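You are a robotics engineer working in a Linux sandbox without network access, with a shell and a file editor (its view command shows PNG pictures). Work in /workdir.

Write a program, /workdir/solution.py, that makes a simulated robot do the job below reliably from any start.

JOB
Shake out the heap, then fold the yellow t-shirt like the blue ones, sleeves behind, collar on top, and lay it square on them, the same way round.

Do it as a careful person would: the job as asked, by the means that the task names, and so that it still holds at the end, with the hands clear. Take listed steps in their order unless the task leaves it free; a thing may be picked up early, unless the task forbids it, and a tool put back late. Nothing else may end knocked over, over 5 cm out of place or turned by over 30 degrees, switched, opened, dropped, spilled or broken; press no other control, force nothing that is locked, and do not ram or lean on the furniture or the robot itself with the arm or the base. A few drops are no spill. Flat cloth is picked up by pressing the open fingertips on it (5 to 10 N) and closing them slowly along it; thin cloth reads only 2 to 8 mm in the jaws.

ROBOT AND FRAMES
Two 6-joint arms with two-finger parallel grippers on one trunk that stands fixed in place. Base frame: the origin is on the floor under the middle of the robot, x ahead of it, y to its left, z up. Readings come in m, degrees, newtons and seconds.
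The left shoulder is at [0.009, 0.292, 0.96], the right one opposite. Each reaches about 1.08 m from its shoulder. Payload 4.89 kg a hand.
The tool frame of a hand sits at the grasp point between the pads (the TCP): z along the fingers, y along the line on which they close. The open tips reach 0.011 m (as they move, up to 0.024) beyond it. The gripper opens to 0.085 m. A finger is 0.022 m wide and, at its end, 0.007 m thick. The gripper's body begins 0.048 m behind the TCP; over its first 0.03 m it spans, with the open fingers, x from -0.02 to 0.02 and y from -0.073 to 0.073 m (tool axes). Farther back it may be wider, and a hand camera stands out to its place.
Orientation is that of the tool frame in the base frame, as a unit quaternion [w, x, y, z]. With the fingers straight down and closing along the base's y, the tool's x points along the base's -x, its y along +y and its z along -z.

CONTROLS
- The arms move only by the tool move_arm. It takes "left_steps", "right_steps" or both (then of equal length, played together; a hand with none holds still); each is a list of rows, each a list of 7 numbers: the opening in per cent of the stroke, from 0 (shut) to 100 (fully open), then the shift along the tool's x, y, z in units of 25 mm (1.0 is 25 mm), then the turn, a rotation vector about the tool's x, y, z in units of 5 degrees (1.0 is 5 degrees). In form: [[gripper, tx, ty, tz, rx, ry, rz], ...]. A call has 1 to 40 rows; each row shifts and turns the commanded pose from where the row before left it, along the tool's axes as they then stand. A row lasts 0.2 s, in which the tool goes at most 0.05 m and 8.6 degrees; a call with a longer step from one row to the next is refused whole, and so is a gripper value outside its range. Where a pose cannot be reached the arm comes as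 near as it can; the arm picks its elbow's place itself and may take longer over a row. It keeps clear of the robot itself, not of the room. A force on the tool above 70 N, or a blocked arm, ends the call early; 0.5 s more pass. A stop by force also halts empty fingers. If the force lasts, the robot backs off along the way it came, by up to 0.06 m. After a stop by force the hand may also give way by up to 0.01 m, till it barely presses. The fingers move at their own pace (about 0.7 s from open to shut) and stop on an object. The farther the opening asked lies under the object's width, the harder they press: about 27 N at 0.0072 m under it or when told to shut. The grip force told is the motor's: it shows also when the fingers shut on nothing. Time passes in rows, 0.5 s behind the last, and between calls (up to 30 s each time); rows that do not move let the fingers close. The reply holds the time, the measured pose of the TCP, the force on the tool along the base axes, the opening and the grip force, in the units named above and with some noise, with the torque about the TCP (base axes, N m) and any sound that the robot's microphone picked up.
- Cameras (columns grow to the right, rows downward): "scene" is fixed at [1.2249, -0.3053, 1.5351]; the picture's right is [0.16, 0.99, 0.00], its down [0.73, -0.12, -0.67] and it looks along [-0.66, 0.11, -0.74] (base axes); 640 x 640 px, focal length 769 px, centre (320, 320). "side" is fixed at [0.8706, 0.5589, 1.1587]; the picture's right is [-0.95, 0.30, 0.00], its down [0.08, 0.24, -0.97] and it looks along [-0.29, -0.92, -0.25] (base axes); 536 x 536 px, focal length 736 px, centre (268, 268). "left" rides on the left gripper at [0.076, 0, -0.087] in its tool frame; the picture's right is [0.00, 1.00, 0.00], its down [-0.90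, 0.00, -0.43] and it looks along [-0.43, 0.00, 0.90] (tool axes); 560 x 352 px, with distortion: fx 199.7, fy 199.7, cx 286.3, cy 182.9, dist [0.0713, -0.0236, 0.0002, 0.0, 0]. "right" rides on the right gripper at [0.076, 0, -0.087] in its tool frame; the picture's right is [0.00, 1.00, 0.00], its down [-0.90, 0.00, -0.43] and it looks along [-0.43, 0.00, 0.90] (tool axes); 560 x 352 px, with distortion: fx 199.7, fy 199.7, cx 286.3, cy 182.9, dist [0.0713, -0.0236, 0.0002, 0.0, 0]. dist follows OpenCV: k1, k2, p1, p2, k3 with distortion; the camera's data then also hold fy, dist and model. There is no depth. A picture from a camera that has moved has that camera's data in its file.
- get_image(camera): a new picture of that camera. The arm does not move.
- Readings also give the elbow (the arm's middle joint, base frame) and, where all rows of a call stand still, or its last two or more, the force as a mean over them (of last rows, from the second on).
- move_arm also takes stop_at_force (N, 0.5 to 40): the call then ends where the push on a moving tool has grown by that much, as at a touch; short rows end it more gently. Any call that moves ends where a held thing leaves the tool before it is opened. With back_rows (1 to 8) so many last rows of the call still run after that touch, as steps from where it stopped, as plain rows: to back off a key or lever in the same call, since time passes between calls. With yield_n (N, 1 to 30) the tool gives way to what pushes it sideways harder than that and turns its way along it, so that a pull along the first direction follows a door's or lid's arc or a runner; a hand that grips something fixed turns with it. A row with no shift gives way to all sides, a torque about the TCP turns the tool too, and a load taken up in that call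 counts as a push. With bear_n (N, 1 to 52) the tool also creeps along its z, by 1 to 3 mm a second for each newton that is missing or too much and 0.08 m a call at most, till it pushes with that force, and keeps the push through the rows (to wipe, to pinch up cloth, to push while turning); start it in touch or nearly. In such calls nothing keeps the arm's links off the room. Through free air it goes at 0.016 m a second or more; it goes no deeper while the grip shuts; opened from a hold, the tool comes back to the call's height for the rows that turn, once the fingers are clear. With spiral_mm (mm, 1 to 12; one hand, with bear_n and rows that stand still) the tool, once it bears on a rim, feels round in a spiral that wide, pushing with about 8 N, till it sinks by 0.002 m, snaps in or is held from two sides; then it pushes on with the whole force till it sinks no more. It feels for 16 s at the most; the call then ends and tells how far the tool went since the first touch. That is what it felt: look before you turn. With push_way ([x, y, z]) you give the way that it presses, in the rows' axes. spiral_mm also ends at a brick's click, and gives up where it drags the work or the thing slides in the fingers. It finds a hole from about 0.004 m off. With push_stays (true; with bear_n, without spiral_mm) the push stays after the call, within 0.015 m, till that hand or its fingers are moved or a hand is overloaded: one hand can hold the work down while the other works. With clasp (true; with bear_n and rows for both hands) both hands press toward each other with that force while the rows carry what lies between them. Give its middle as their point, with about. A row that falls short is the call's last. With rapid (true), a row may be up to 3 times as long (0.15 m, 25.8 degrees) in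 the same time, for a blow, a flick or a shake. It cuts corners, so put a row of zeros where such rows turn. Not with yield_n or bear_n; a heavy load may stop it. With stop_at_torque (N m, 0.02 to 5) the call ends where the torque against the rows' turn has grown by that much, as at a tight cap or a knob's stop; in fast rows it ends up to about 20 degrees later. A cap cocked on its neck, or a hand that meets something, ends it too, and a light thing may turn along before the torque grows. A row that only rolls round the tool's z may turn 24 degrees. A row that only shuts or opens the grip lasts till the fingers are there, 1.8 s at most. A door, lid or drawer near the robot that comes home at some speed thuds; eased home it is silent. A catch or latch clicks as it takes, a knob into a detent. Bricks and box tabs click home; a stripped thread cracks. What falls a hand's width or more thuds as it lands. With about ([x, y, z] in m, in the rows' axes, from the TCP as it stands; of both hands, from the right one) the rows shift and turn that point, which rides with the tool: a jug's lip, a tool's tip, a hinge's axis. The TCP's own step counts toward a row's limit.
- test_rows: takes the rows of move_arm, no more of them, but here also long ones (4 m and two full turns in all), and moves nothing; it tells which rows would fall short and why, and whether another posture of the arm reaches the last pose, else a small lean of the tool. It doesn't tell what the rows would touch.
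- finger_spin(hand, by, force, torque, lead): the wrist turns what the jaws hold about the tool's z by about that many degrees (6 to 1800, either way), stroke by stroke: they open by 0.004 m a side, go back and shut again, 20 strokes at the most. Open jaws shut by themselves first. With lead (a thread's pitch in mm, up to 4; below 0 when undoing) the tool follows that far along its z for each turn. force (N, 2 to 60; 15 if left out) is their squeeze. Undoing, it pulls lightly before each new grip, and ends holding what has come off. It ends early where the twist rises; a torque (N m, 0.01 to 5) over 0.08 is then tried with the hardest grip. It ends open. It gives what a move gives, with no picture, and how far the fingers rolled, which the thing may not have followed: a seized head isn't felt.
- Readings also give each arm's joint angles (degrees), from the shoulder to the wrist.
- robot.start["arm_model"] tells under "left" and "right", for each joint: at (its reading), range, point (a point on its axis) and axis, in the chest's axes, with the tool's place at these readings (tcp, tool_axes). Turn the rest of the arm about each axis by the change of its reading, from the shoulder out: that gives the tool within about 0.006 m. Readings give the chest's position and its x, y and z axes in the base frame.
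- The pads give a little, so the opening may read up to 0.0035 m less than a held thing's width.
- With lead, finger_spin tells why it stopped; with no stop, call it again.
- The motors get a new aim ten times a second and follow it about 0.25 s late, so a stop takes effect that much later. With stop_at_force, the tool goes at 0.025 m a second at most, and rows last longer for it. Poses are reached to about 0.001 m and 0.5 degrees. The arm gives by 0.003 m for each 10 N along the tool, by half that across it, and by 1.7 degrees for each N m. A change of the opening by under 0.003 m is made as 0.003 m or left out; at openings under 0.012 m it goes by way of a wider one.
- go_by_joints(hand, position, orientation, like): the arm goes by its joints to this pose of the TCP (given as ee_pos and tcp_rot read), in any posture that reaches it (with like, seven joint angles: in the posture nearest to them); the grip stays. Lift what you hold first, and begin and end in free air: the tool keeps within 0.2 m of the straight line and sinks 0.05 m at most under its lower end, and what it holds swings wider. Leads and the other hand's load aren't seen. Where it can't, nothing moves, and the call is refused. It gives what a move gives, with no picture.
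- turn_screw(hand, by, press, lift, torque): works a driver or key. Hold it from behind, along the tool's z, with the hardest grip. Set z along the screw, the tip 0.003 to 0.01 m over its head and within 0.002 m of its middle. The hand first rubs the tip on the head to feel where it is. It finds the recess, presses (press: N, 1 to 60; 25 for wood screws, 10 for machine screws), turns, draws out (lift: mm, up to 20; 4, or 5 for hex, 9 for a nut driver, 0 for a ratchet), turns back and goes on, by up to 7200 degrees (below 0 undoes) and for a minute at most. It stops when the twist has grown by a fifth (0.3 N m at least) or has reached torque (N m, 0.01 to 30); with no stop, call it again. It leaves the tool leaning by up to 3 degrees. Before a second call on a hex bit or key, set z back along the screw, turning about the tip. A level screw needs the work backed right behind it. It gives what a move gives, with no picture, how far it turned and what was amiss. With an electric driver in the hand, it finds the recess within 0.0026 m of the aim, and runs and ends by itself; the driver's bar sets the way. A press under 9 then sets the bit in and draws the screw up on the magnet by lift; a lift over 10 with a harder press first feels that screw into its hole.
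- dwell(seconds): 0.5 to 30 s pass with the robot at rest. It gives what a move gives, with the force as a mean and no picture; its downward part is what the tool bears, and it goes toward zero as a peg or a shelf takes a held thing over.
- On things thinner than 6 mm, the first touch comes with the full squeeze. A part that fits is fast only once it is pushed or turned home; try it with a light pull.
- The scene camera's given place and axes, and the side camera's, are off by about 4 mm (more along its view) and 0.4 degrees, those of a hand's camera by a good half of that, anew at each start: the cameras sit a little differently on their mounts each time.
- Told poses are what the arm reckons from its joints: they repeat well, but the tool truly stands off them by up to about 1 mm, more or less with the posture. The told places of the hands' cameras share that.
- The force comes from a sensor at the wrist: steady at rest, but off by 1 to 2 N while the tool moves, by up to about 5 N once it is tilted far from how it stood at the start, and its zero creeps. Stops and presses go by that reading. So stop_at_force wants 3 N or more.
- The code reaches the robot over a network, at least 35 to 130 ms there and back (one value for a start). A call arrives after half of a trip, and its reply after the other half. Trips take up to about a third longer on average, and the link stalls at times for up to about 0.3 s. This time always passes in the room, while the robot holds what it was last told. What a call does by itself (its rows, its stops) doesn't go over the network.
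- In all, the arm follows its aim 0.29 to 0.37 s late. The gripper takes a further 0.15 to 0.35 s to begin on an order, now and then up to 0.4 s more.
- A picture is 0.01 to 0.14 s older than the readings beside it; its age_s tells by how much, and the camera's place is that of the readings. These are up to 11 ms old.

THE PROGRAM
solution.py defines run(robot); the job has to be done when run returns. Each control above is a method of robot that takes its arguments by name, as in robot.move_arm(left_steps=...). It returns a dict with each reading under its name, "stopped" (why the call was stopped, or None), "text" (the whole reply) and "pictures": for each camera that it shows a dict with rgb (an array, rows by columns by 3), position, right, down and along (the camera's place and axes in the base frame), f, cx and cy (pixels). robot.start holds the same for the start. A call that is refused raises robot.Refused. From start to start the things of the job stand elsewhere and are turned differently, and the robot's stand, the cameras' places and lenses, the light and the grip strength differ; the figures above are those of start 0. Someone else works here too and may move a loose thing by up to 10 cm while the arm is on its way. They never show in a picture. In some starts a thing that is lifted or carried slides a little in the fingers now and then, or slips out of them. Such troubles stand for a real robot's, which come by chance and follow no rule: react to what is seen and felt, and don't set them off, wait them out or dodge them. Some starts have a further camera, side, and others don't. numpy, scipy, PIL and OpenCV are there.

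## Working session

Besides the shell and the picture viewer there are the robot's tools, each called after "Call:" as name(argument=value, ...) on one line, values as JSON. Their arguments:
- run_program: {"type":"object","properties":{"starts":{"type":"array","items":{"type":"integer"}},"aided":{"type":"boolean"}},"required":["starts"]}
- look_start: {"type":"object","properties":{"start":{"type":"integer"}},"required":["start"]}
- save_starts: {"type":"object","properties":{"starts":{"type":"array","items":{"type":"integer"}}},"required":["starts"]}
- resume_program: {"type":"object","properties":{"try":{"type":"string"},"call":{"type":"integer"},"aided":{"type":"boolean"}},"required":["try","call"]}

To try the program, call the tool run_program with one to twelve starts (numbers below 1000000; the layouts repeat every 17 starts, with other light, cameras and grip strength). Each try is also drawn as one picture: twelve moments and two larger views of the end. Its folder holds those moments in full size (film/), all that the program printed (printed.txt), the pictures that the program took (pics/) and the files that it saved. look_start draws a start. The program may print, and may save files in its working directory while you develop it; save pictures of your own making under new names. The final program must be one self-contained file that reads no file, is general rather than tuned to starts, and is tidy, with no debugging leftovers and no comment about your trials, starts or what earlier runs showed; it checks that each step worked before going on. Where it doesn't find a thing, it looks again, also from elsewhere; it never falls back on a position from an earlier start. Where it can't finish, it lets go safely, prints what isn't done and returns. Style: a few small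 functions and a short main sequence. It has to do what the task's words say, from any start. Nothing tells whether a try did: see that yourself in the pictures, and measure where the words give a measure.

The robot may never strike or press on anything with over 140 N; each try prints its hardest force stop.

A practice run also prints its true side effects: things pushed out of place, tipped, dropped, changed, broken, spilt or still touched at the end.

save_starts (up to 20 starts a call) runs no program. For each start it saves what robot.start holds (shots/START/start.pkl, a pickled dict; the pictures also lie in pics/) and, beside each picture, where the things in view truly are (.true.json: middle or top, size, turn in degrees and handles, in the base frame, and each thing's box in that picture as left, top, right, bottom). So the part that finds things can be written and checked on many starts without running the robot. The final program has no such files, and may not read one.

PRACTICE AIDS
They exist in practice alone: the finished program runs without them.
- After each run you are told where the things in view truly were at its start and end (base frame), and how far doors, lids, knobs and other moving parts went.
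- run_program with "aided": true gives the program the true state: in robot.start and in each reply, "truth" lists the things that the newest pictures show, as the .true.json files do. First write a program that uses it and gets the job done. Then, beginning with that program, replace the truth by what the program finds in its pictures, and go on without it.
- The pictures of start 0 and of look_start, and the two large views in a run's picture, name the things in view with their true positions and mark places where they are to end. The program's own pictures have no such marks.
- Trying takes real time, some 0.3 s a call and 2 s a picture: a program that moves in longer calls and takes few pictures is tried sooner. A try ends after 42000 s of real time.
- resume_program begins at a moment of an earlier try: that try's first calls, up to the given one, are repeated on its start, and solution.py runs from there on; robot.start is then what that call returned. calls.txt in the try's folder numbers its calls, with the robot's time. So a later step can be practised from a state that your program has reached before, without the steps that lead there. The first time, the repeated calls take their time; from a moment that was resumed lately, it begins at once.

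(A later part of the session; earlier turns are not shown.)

View /tmp/m_scene.png

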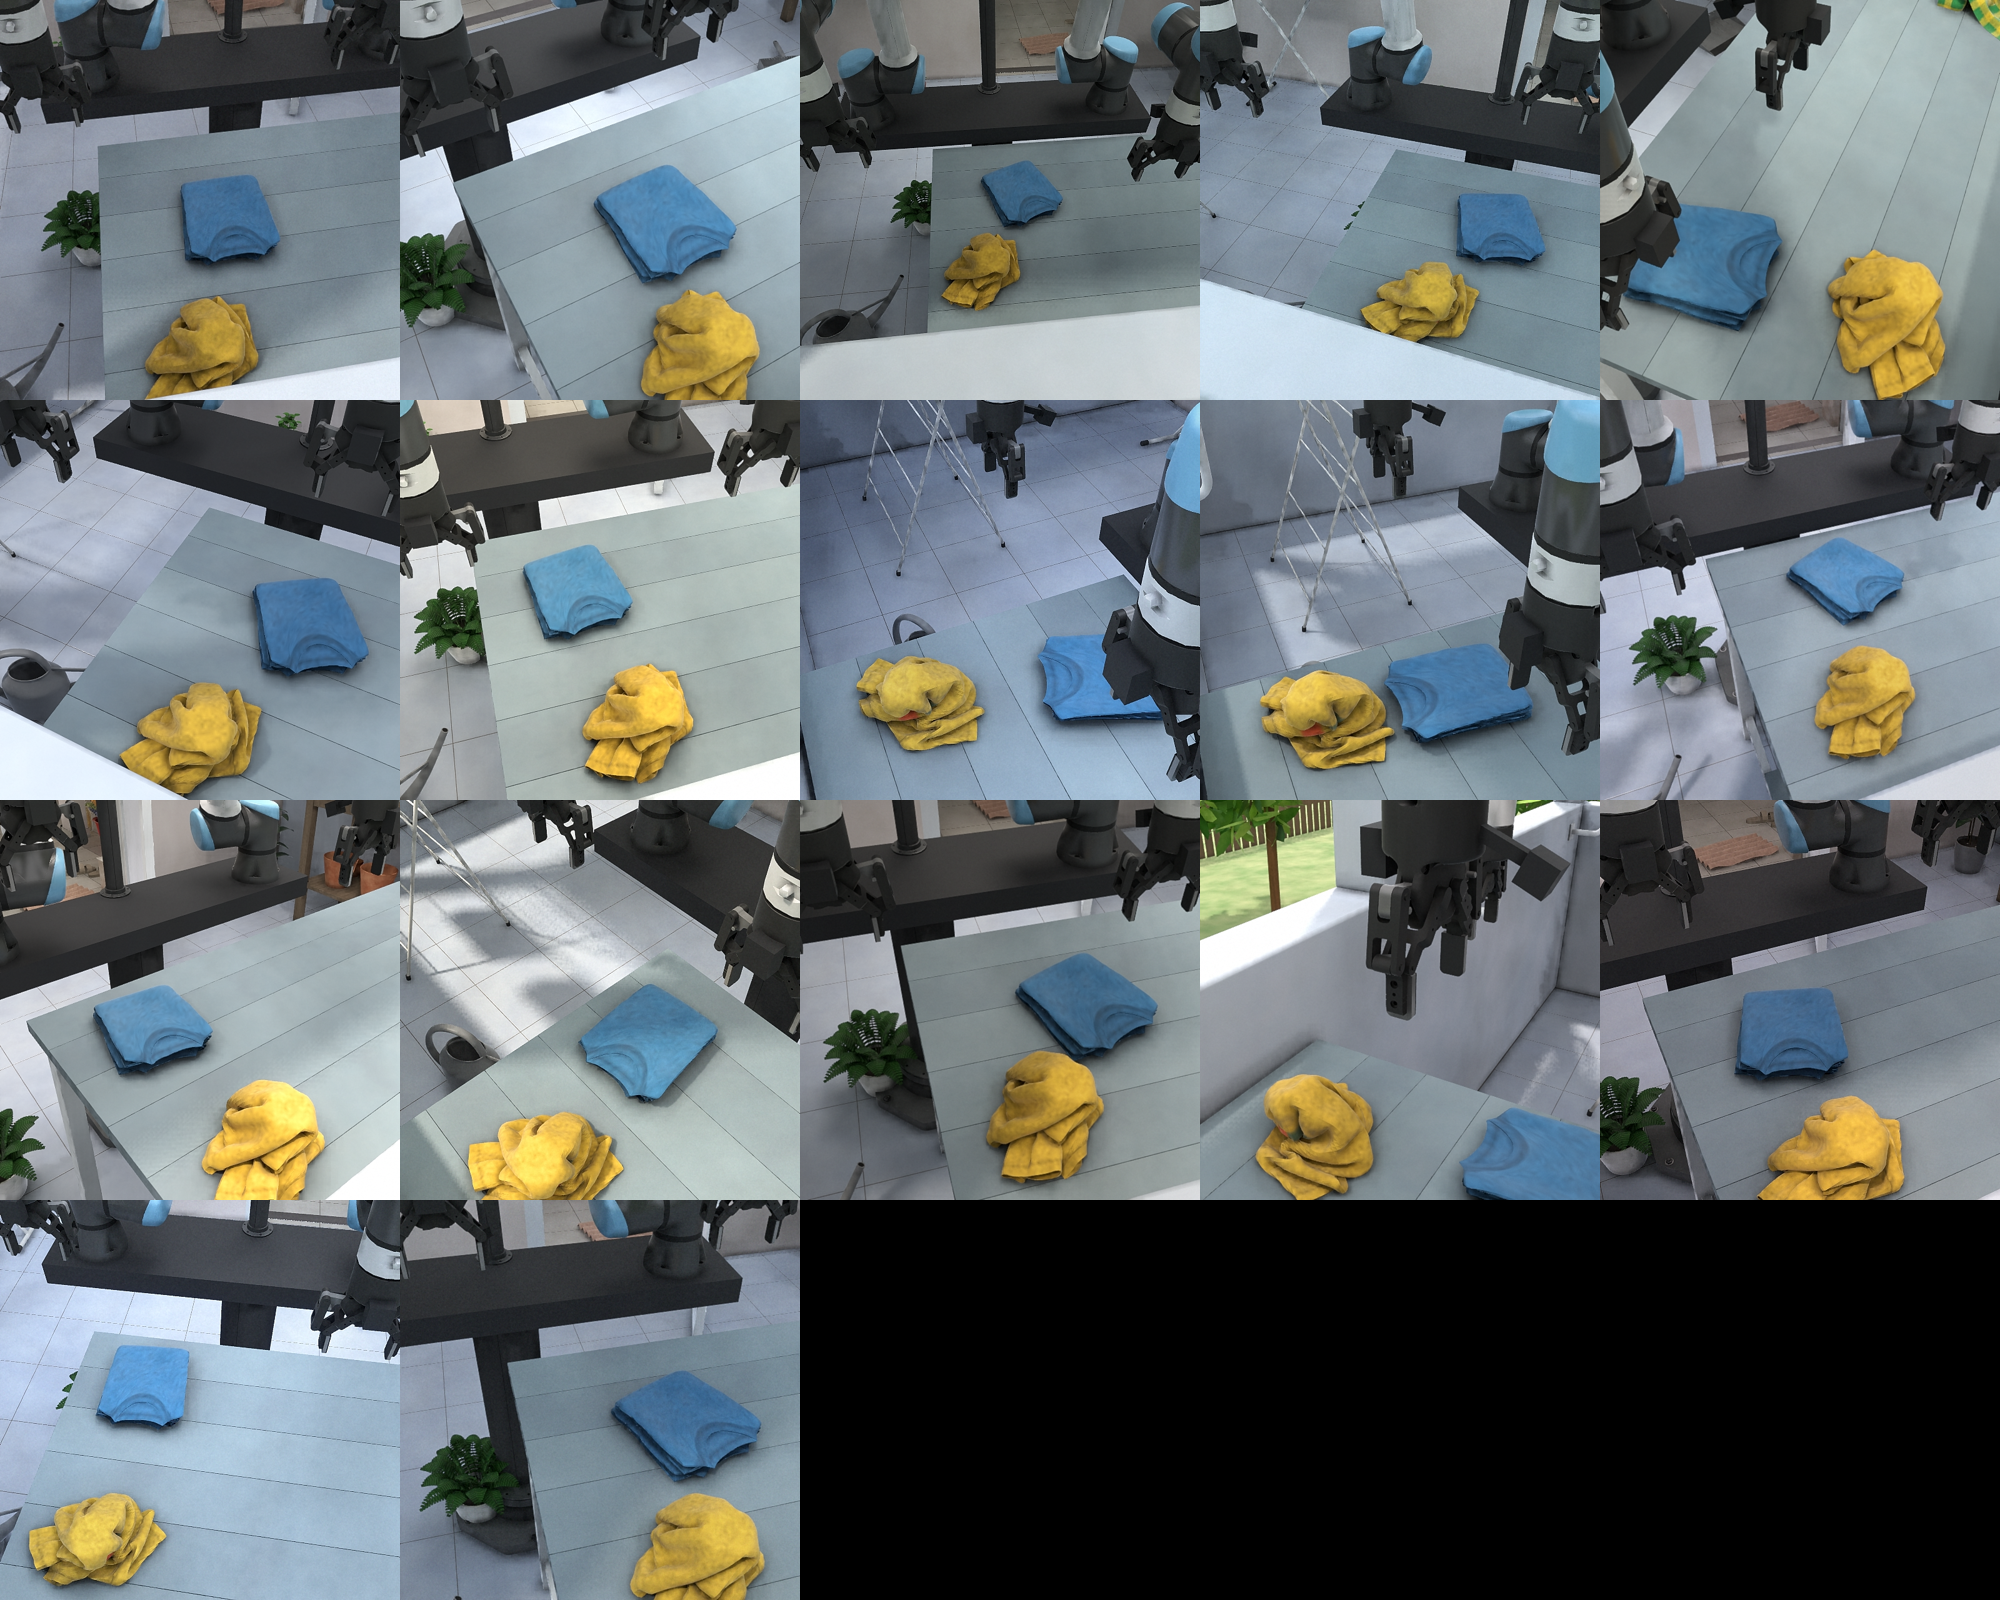

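View /tmp/m_left.png

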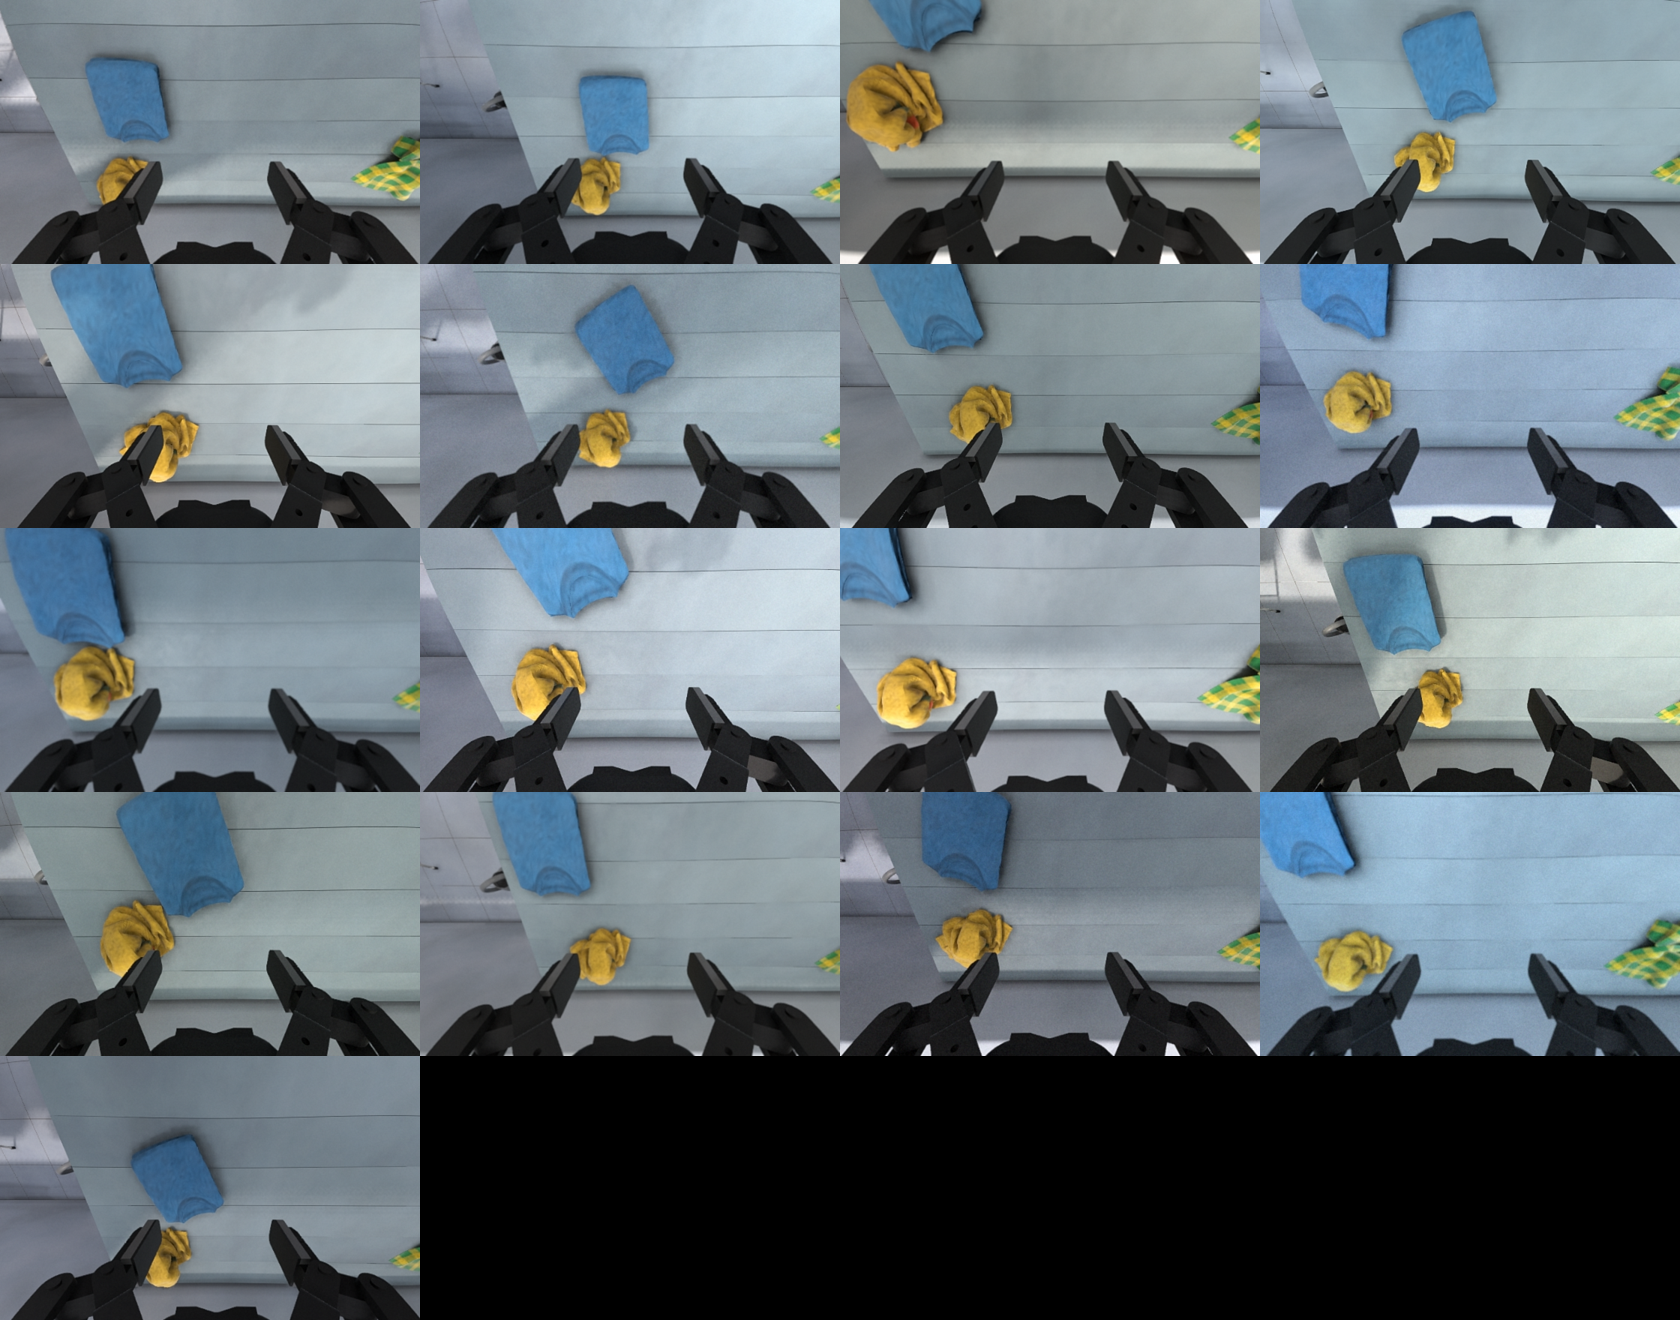

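View /tmp/a.png

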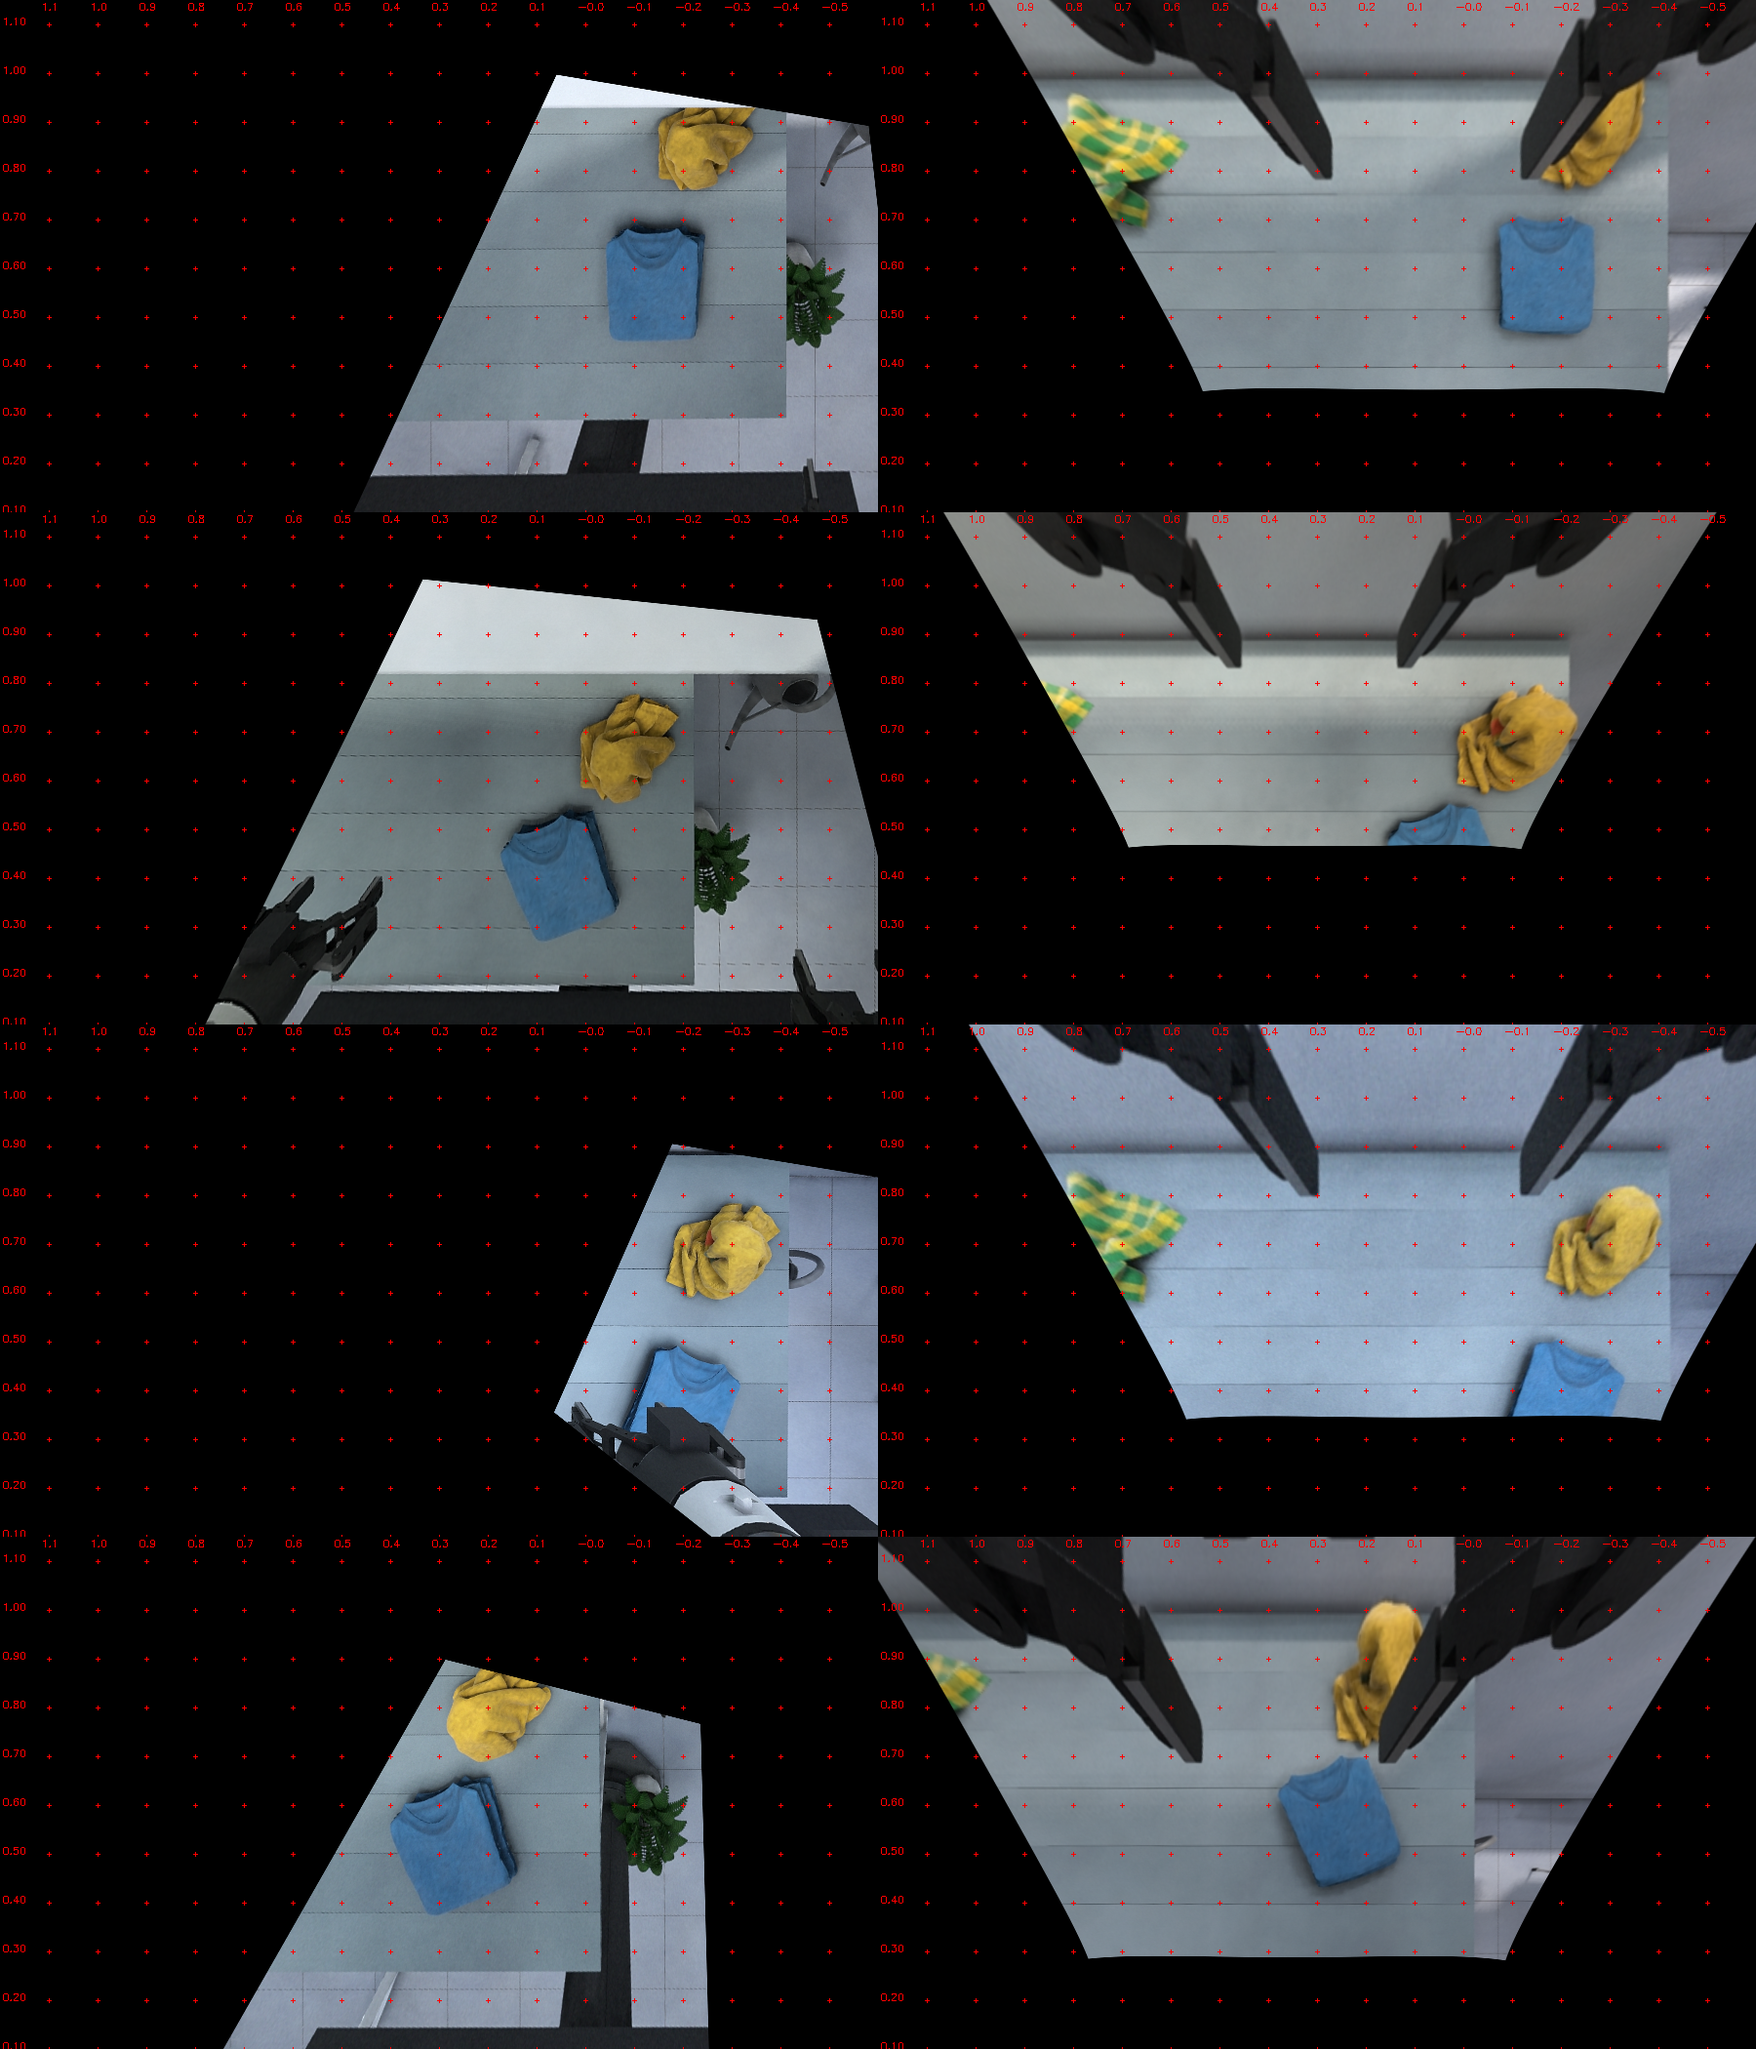

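View /tmp/b.png

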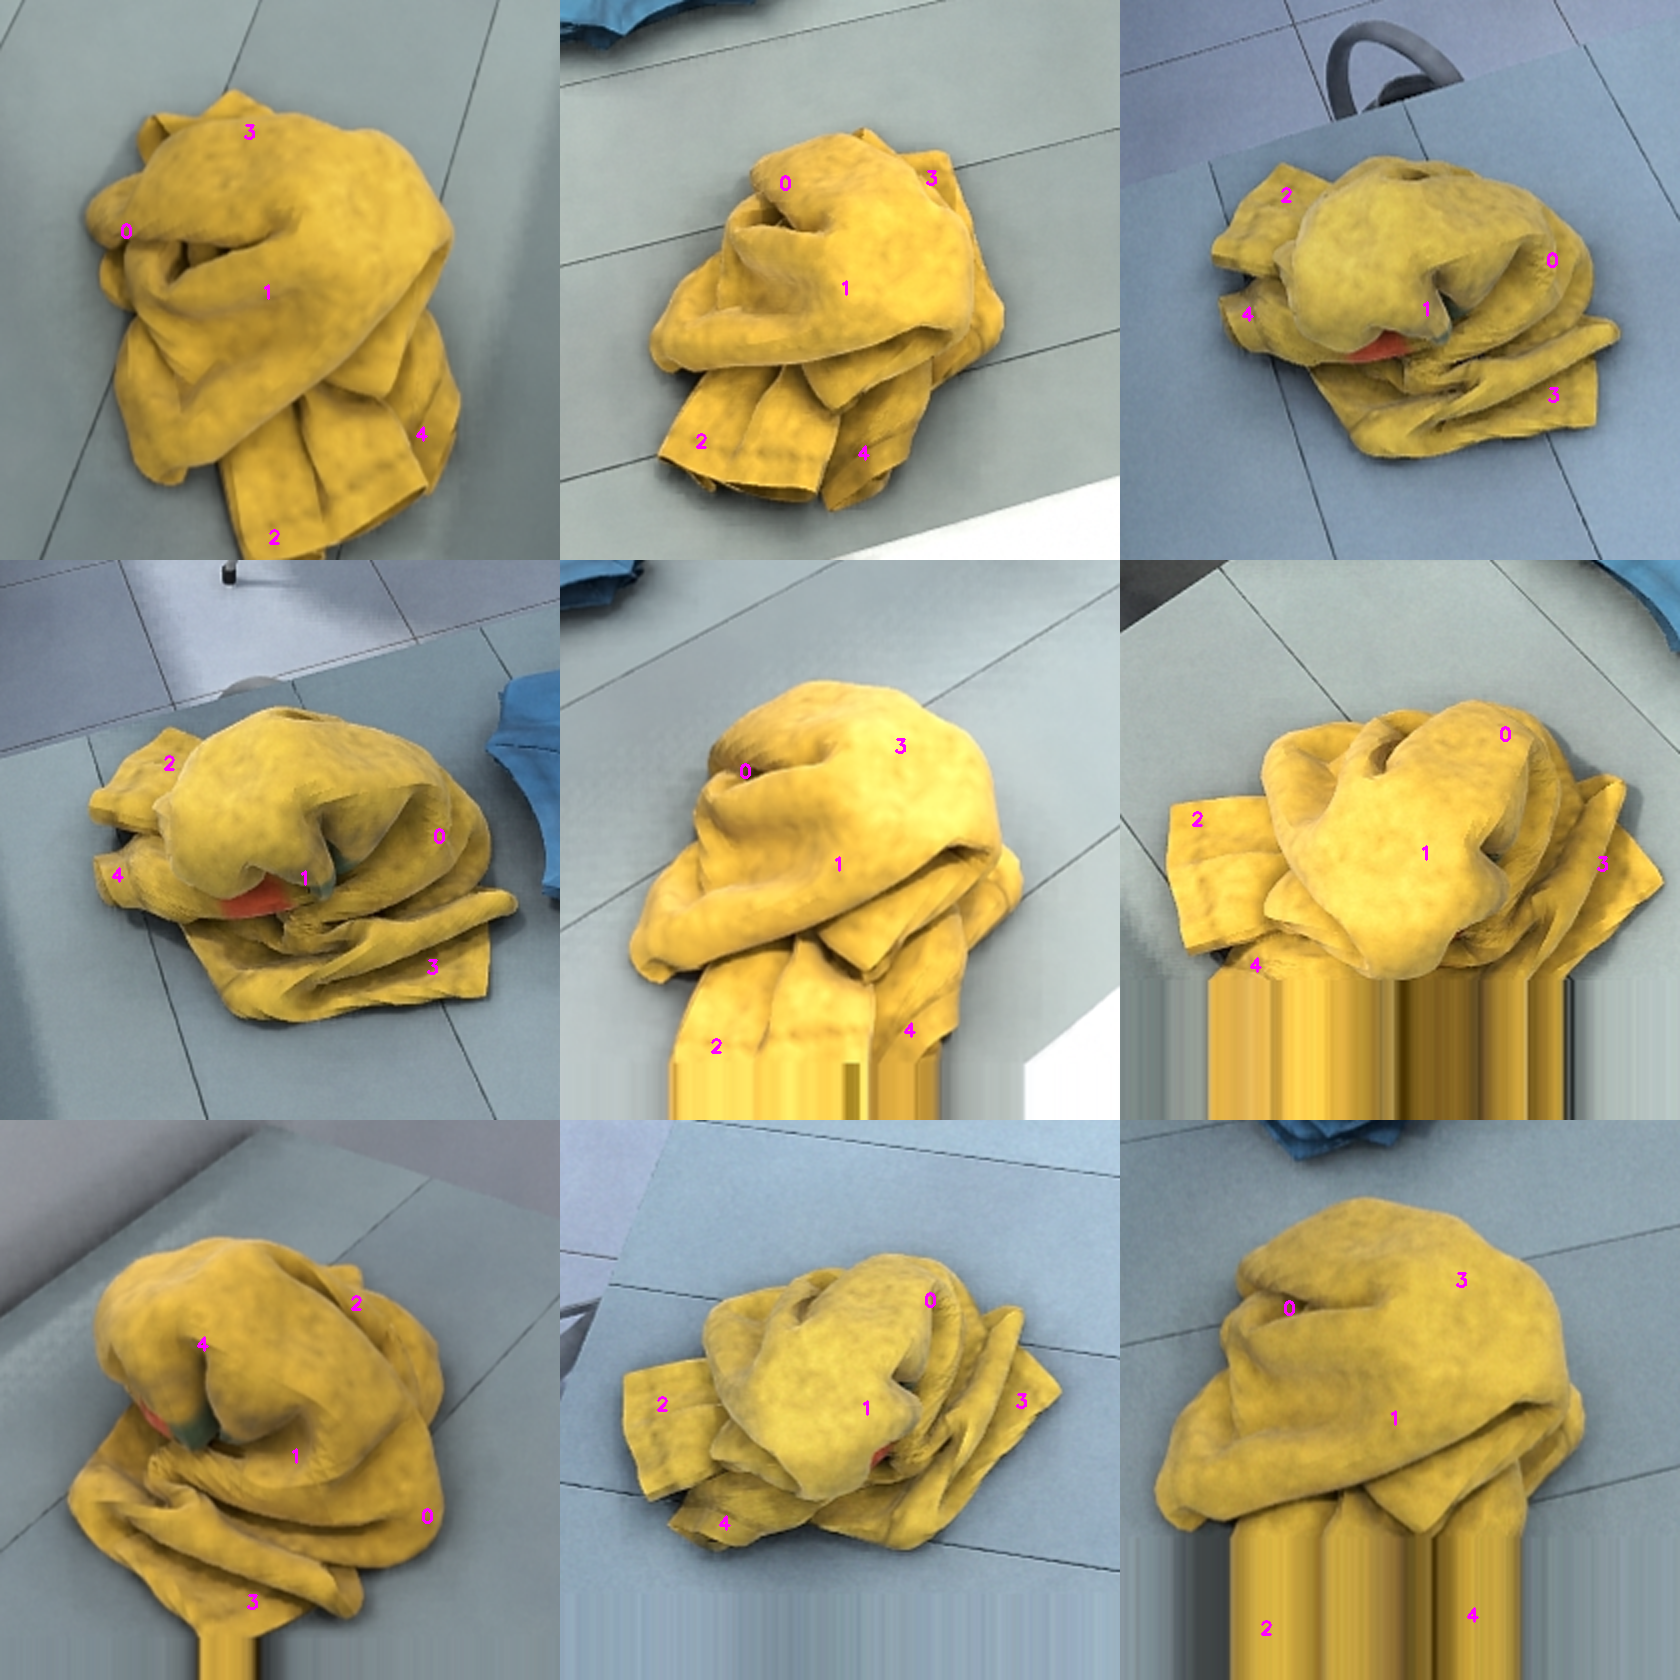

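```bash
cd /workdir/dev; cat > lib0.py <<'E'
import time
import numpy as np, cv2
from scipy.spatial.transform import Rotation as Rot, Slerp

DOWN = np.diag([-1.0, 1.0, -1.0])
HANDS = ("left", "right")

def orient(yaw=0.0, lean=0.0, lean_dir=0.0):
    """Fingers down, turned by yaw about the vertical, then leaned so that the tips point toward lean_dir (deg)."""
    a = np.radians(lean_dir)
    tilt = Rot.from_rotvec(np.radians(lean) * np.array([np.sin(a), -np.cos(a), 0.0]))
    return tilt.as_matrix() @ Rot.from_euler("z", yaw, degrees=True).as_matrix() @ DOWN

class Bot:
    def __init__(self, robot):
        self.robot = robot
        self.grip = {h: 100.0 if robot.start[h + "_width"] > 0.02 else 0.0 for h in HANDS}
        self.read(robot.start)
        self.t0 = time.time()
    def read(self, r):
        self.last = r
        self.p = {h: np.array(r[h + "_ee_pos"]) for h in HANDS}
        self.R = {h: Rot.from_quat(np.roll(r[h + "_tcp_rot"], -1)).as_matrix() for h in HANDS}
        return r
    def rows(self, h, poses):
        p, R, out = self.p[h], self.R[h], []
        for q, S, g in poses:
            out.append([float(g), *(R.T @ (q - p) / 0.025), *(Rot.from_matrix(R.T @ S).as_rotvec(degrees=True) / 5)])
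            p, R = q, S
        return [[float(v) for v in r] for r in out]
    def go(self, way, step=0.045, turn=8.0, **kw):
        """way: list of {hand: (p, R, grip)} (None keeps), optional 'n' rows."""
        if isinstance(way, dict): way = [way]
        hands = [h for h in HANDS if any(h in w for w in way)]
        cur = {h: (self.p[h], self.R[h], self.grip[h]) for h in hands}
        poses = {h: [] for h in hands}
        for w in way:
            goal = {h: tuple(c if v is None else v for c, v in zip(cur[h], (tuple(w.get(h, ())) + (None,) * 3)[:3])) for h in hands}
            n = w.get("n", 1)
            for h in hands:
                n = max(n, np.linalg.norm(np.asarray(goal[h][0]) - cur[h][0]) / w.get("step", step), np.degrees(Rot.from_matrix(cur[h][1].T @ goal[h][1]).magnitude()) / turn)
            n = int(np.ceil(n))
            for h in hands:
                sl = Slerp([0, 1], Rot.from_matrix([cur[h][1], goal[h][1]]))
                for k in range(1, n + 1):
                    t = k / n
                    poses[h].append((cur[h][0] + t * (np.asarray(goal[h][0]) - cur[h][0]), sl(t).as_matrix(), cur[h][2] + t * (goal[h][2] - cur[h][2]) if w.get("ramp") else goal[h][2]))
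                cur[h] = (np.asarray(goal[h][0], float), goal[h][1], goal[h][2])
        N = len(poses[hands[0]])
        rows = {h: self.rows(h, poses[h]) for h in hands}
        for i in range(0, N, 40):
            r = self.read(self.robot.move_arm(**{h + "_steps": rows[h][i:i + 40] for h in hands}, **kw))
            for h in hands: self.grip[h] = rows[h][min(N, i + 40) - 1][0]
            if r["stopped"]: break
        self.say("go")
        return r
    def say(self, tag):
        r = self.last
        print(f"[{time.time()-self.t0:6.0f}s {r['clock']:6.1f}] {tag}", *(f"{h[0]}:{np.round(self.p[h],3)} w{r[h+'_width']:.4f} F{r[h+'_ft_force']}" for h in HANDS), r["stopped"] or "", list(r.get("pictures", {})), flush=True)
    def pic(self, cam):
        r = self.robot.get_image(camera=cam)
        if "truth" in r:
            for t in r["truth"]:
                if "yellow" in t["name"]: print("   truth", cam, {k: v for k, v in t.items() if k not in ("name", "box", "corners")})
        return r["pictures"][cam]
E
cat > exp1.py <<'E'
def run(robot):
    b = Bot(robot)
    th = [t for t in robot.start["truth"] if "yellow" in t["name"]][0]
    c = np.array(th["centre"])
    b.go({"left": ([0.55, 0.25, 1.25], orient(0, 10, 180)), "right": ([c[0]-0.05, c[1], 1.0], orient(0))})
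    print(b.last["text"])
    b.pic("left"); b.pic("right")
    b.go([{"right": ([c[0], c[1], 0.90], orient(0))}, {"right": ([c[0], c[1], 0.80], orient(0)), "step": 0.02}])
    b.go({"right": (None, None, 0), "n": 6, "ramp": True})
    print(b.last["text"])
    b.go([{"right": ([c[0]-0.05, c[1], 1.35], None)}, {"left": ([0.45, 0.6, 1.15], orient(0)), "right": ([0.6, 0.1, 1.35], None)}])
    print(b.last["text"])
    b.pic("scene"); b.pic("side")
    b.go({"left": ([0.55, 0.6, 1.05], orient(-90, 60, -90))})
    b.pic("left")
    w = []
    for k in range(3):
        w += [{"right": ([0.6, 0.1, 1.47],), "step": 0.14}, {"right": ([0.6, 0.1, 1.35],), "step": 0.14}]
    b.go(w, rapid=True)
    b.pic("left"); b.pic("scene")
    print(b.last["text"])
E
cat lib0.py exp1.py > ../solution.py
```

```text
(no output)
```

Call:
run_program(starts=[0], aided=true)

```text
start 0: the program ran to its end; ended at 22 s after 13 calls; force stops 0; side effects: child tee is still touched; picture: runs/002_start0/film.png
truly, at the start (base frame, m): small yellow t-shirt middle [0.868, -0.247, 0.772], its own corners (two of the hem, then the upper outer ends) [[0.79, -0.262, 0.741], [0.86, -0.244, 0.741], [0.93, -0.338, 0.741], [0.803, -0.178, 0.741]], the middle of its top edge [0.954, -0.258, 0.745], 21% lying open; folded blue t-shirt middle [0.585, -0.151, 0.771], turned -91.0 degrees; folded blue t-shirt middle [0.584, -0.16, 0.75], turned -93.0 degrees
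truly, at the end (base frame, m): small yellow t-shirt middle [0.816, -0.223, 1.121], its own corners (two of the hem, then the upper outer ends) [[0.759, -0.27, 1.049], [0.788, -0.228, 1.096], [0.893, -0.274, 1.058], [0.747, -0.201, 0.956]], the middle of its top edge [0.903, -0.221, 1.086], 12% lying open
[170.0, -170.0]
right joints allow a turn about the tool's z of: [170.0, -170.0]
chest position: [0.0001, -0.0, 0.9601]
chest axes: [[1.0, 0.0, -0.0001], [0.0, 1.0, 0.0], [0.0001, 0.0, 1.0]]
   truth scene {'centre': [0.832, -0.246, 1.102], 'top_z': 1.201, 'own_corners': [[0.775, -0.295, 1.032], [0.804, -0.252, 1.077], [0.912, -0.293, 1.037], [0.759, -0.229, 0.939]], 'lies_open': 0.13, 'neck': [0.92, -0.241, 1.066]}
   truth side {'centre': [0.832, -0.246, 1.102], 'top_z': 1.201, 'own_corners': [[0.775, -0.295, 1.032], [0.804, -0.252, 1.077], [0.912, -0.293, 1.038], [0.761, -0.228, 0.939]], 'lies_open': 0.13, 'neck': [0.92, -0.242, 1.066]}
[   578s   20.7] go l:[0.549 0.6   1.049] w0.0853 F[2.0, 2.9, 1.4] r:[ 0.835 -0.246  1.169] w0.0113 F[-0.1, -0.3, -0.5]  []
   truth left {'centre': [0.832, -0.246, 1.102], 'top_z': 1.201, 'own_corners': [[0.776, -0.294, 1.032], [0.804, -0.252, 1.077], [0.912, -0.294, 1.038], [0.761, -0.23, 0.939]], 'lies_open': 0.12, 'neck': [0.921, -0.242, 1.066]}
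[   624s   21.9] go l:[0.549 0.6   1.049] w0.0853 F[2.2, 2.8, 1.1] r:[ 0.817 -0.223  1.189] w0.0113 F[0.2, -0.3, -1.1]  []
   truth left {'centre': [0.816, -0.222, 1.121], 'top_z': 1.22, 'own_corners': [[0.767, -0.272, 1.048], [0.789, -0.228, 1.096], [0.896, -0.263, 1.055], [0.746, -0.208, 0.956]], 'lies_open': 0.12, 'neck': [0.904, -0.213, 1.087]}
   truth scene {'centre': [0.816, -0.222, 1.121], 'top_z': 1.221, 'own_corners': [[0.759, -0.27, 1.049], [0.788, -0.228, 1.096], [0.894, -0.271, 1.057], [0.746, -0.2, 0.956]], 'lies_open': 0.12, 'neck': [0.904, -0.219, 1.086]}
clock: 21.9
left_ee_pos: [0.5489, 0.5995, 1.0491]
left_tcp_rot: [0.355, 0.611, 0.612, -0.355]
left_ft_force: [2.2, 2.8, 1.1]
left_torque: [-0.07, 0.12, -0.19]
left_width: 0.0853
left_grasp_force: 0.2
left_joint angles: [-51.0, 23.8, 0.0, 80.8, 51.0, 56.7, -158.1]
left_elbow: [0.173, 0.5491, 1.349]
right_ee_pos: [0.8174, -0.2234, 1.189]
right_tcp_rot: [0.006, -0.002, 1.0, 0.002]
right_ft_force: [0.2, -0.3, -1.1]
right_torque: [0.04, -0.01, 0.01]
right_width: 0.0113
right_grasp_force: 25.3
right_joint angles: [4.7, 53.9, 0.0, 1.9, 56.6, 89.9, 4.5]
right_elbow: [0.402, -0.385, 1.21]
right hand out of reach, approached as far as the arm can: row 1 (row 1: joint 3 at its end (1 is at the shoulder); short by 0.094 m and 0.0 degrees)
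right joints allow a turn about the tool's z of: [170.0, -180.0]
chest position: [0.0001, -0.0001, 0.9601]
chest axes: [[1.0, 0.0, -0.0002], [0.0, 1.0, 0.0001], [0.0002, -0.0001, 1.0]]
```

```bash
cd /workdir; ls runs runs/002_start0 runs/002_start0/*/; cat runs/002_start0/calls.txt; grep -v "^left_\|^right_\|^chest" runs/002_start0/printed.txt | cut -c1-260
```

```text
runs:
002_start0

runs/002_start0:
calls.txt
film
film.png
pics
printed.txt
solution.py

runs/002_start0/film/:
00_0s.png
01_0s.png
02_14s.png
03_14s.png
04_14s.png
05_17s.png
06_17s.png
07_22s.png
08_22s.png
09_22s.png
10_22s.png
11_22s.png

runs/002_start0/pics/:
000_left.json
000_left.png
000_right.json
000_right.png
000_scene.json
000_scene.png
000_side.json
000_side.png
002_left.json
002_left.png
003_right.json
003_right.png
008_scene.json
008_scene.png
009_side.json
009_side.png
011_left.json
011_left.png
013_left.json
013_left.png
014_scene.json
014_scene.png
1 2.2 s move_arm
2 2.3 s get_image
3 2.4 s get_image
4 4.7 s move_arm
5 14.4 s move_arm
6 17.0 s move_arm
7 17.1 s get_image
8 17.1 s get_image
9 20.7 s move_arm
10 20.8 s get_image
11 21.9 s move_arm
12 22.0 s get_image
13 22.1 s get_image
[     5s    2.2] go l:[0.55 0.25 1.25] w0.0853 F[0.1, 0.5, -0.7] r:[ 0.818 -0.246  1.   ] w0.0853 F[-0.1, -0.1, 0.2]  []
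clock: 2.2
left joints allow a turn about the tool's z of: [170.0, -170.0]
right joints allow a turn about the tool's z of: [170.0, -170.0]
   truth left {'centre': [0.868, -0.247, 0.772], 'top_z': 0.851, 'own_corners': [[0.79, -0.262, 0.741], [0.86, -0.244, 0.741], [0.93, -0.338, 0.741], [0.803, -0.178, 0.741]], 'lies_open': 0.21, 'neck': [0.954, -0.258, 0.745]}
   truth right {'centre': [0.868, -0.247, 0.772], 'top_z': 0.851, 'own_corners': [[0.79, -0.262, 0.741], [0.86, -0.244, 0.741], [0.93, -0.338, 0.741], [0.803, -0.178, 0.741]], 'lies_open': 0.21, 'neck': [0.954, -0.258, 0.745]}
[    29s    4.7] go l:[0.549 0.25  1.25 ] w0.0853 F[0.0, 0.4, -1.0] r:[ 0.868 -0.247  0.8  ] w0.0853 F[0.9, -0.1, 0.3]  []
[   298s   14.4] go l:[0.549 0.25  1.25 ] w0.0853 F[0.0, 0.3, -0.9] r:[ 0.868 -0.247  0.8  ] w0.0116 F[0.0, -0.1, 0.4]  []
clock: 14.4
right joints allow a turn about the tool's z of: [170.0, -170.0]
[   422s   17.0] go l:[0.55 0.25 1.25] w0.0853 F[-0.3, 0.6, -1.1] r:[ 0.834 -0.246  1.169] w0.0113 F[-0.1, -0.2, -0.6]  []
clock: 17.0
right hand out of reach, approached as far as the arm can: row 9 (row 9: joint 3 at its end (1 is at the shoulder); short by 0.011 m and 0.0 degrees)
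left joints allow a turn about the tool's z of: [170.0, -170.0]
right joints allow a turn about the tool's z of: [170.0, -170.0]
   truth scene {'centre': [0.832, -0.246, 1.102], 'top_z': 1.201, 'own_corners': [[0.775, -0.295, 1.032], [0.804, -0.252, 1.077], [0.912, -0.293, 1.037], [0.759, -0.229, 0.939]], 'lies_open': 0.13, 'neck': [0.92, -0.241, 1.066]}
   truth side {'centre': [0.832, -0.246, 1.102], 'top_z': 1.201, 'own_corners': [[0.775, -0.295, 1.032], [0.804, -0.252, 1.077], [0.912, -0.293, 1.038], [0.761, -0.228, 0.939]], 'lies_open': 0.13, 'neck': [0.92, -0.242, 1.066]}
[   578s   20.7] go l:[0.549 0.6   1.049] w0.0853 F[2.0, 2.9, 1.4] r:[ 0.835 -0.246  1.169] w0.0113 F[-0.1, -0.3, -0.5]  []
   truth left {'centre': [0.832, -0.246, 1.102], 'top_z': 1.201, 'own_corners': [[0.776, -0.294, 1.032], [0.804, -0.252, 1.077], [0.912, -0.294, 1.038], [0.761, -0.23, 0.939]], 'lies_open': 0.12, 'neck': [0.921, -0.242, 1.066]}
[   624s   21.9] go l:[0.549 0.6   1.049] w0.0853 F[2.2, 2.8, 1.1] r:[ 0.817 -0.223  1.189] w0.0113 F[0.2, -0.3, -1.1]  []
   truth left {'centre': [0.816, -0.222, 1.121], 'top_z': 1.22, 'own_corners': [[0.767, -0.272, 1.048], [0.789, -0.228, 1.096], [0.896, -0.263, 1.055], [0.746, -0.208, 0.956]], 'lies_open': 0.12, 'neck': [0.904, -0.213, 1.087]}
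   truth scene {'centre': [0.816, -0.222, 1.121], 'top_z': 1.221, 'own_corners': [[0.759, -0.27, 1.049], [0.788, -0.228, 1.096], [0.894, -0.271, 1.057], [0.746, -0.2, 0.956]], 'lies_open': 0.12, 'neck': [0.904, -0.219, 1.086]}
clock: 21.9
right hand out of reach, approached as far as the arm can: row 1 (row 1: joint 3 at its end (1 is at the shoulder); short by 0.094 m and 0.0 degrees)
right joints allow a turn about the tool's z of: [170.0, -180.0]
```

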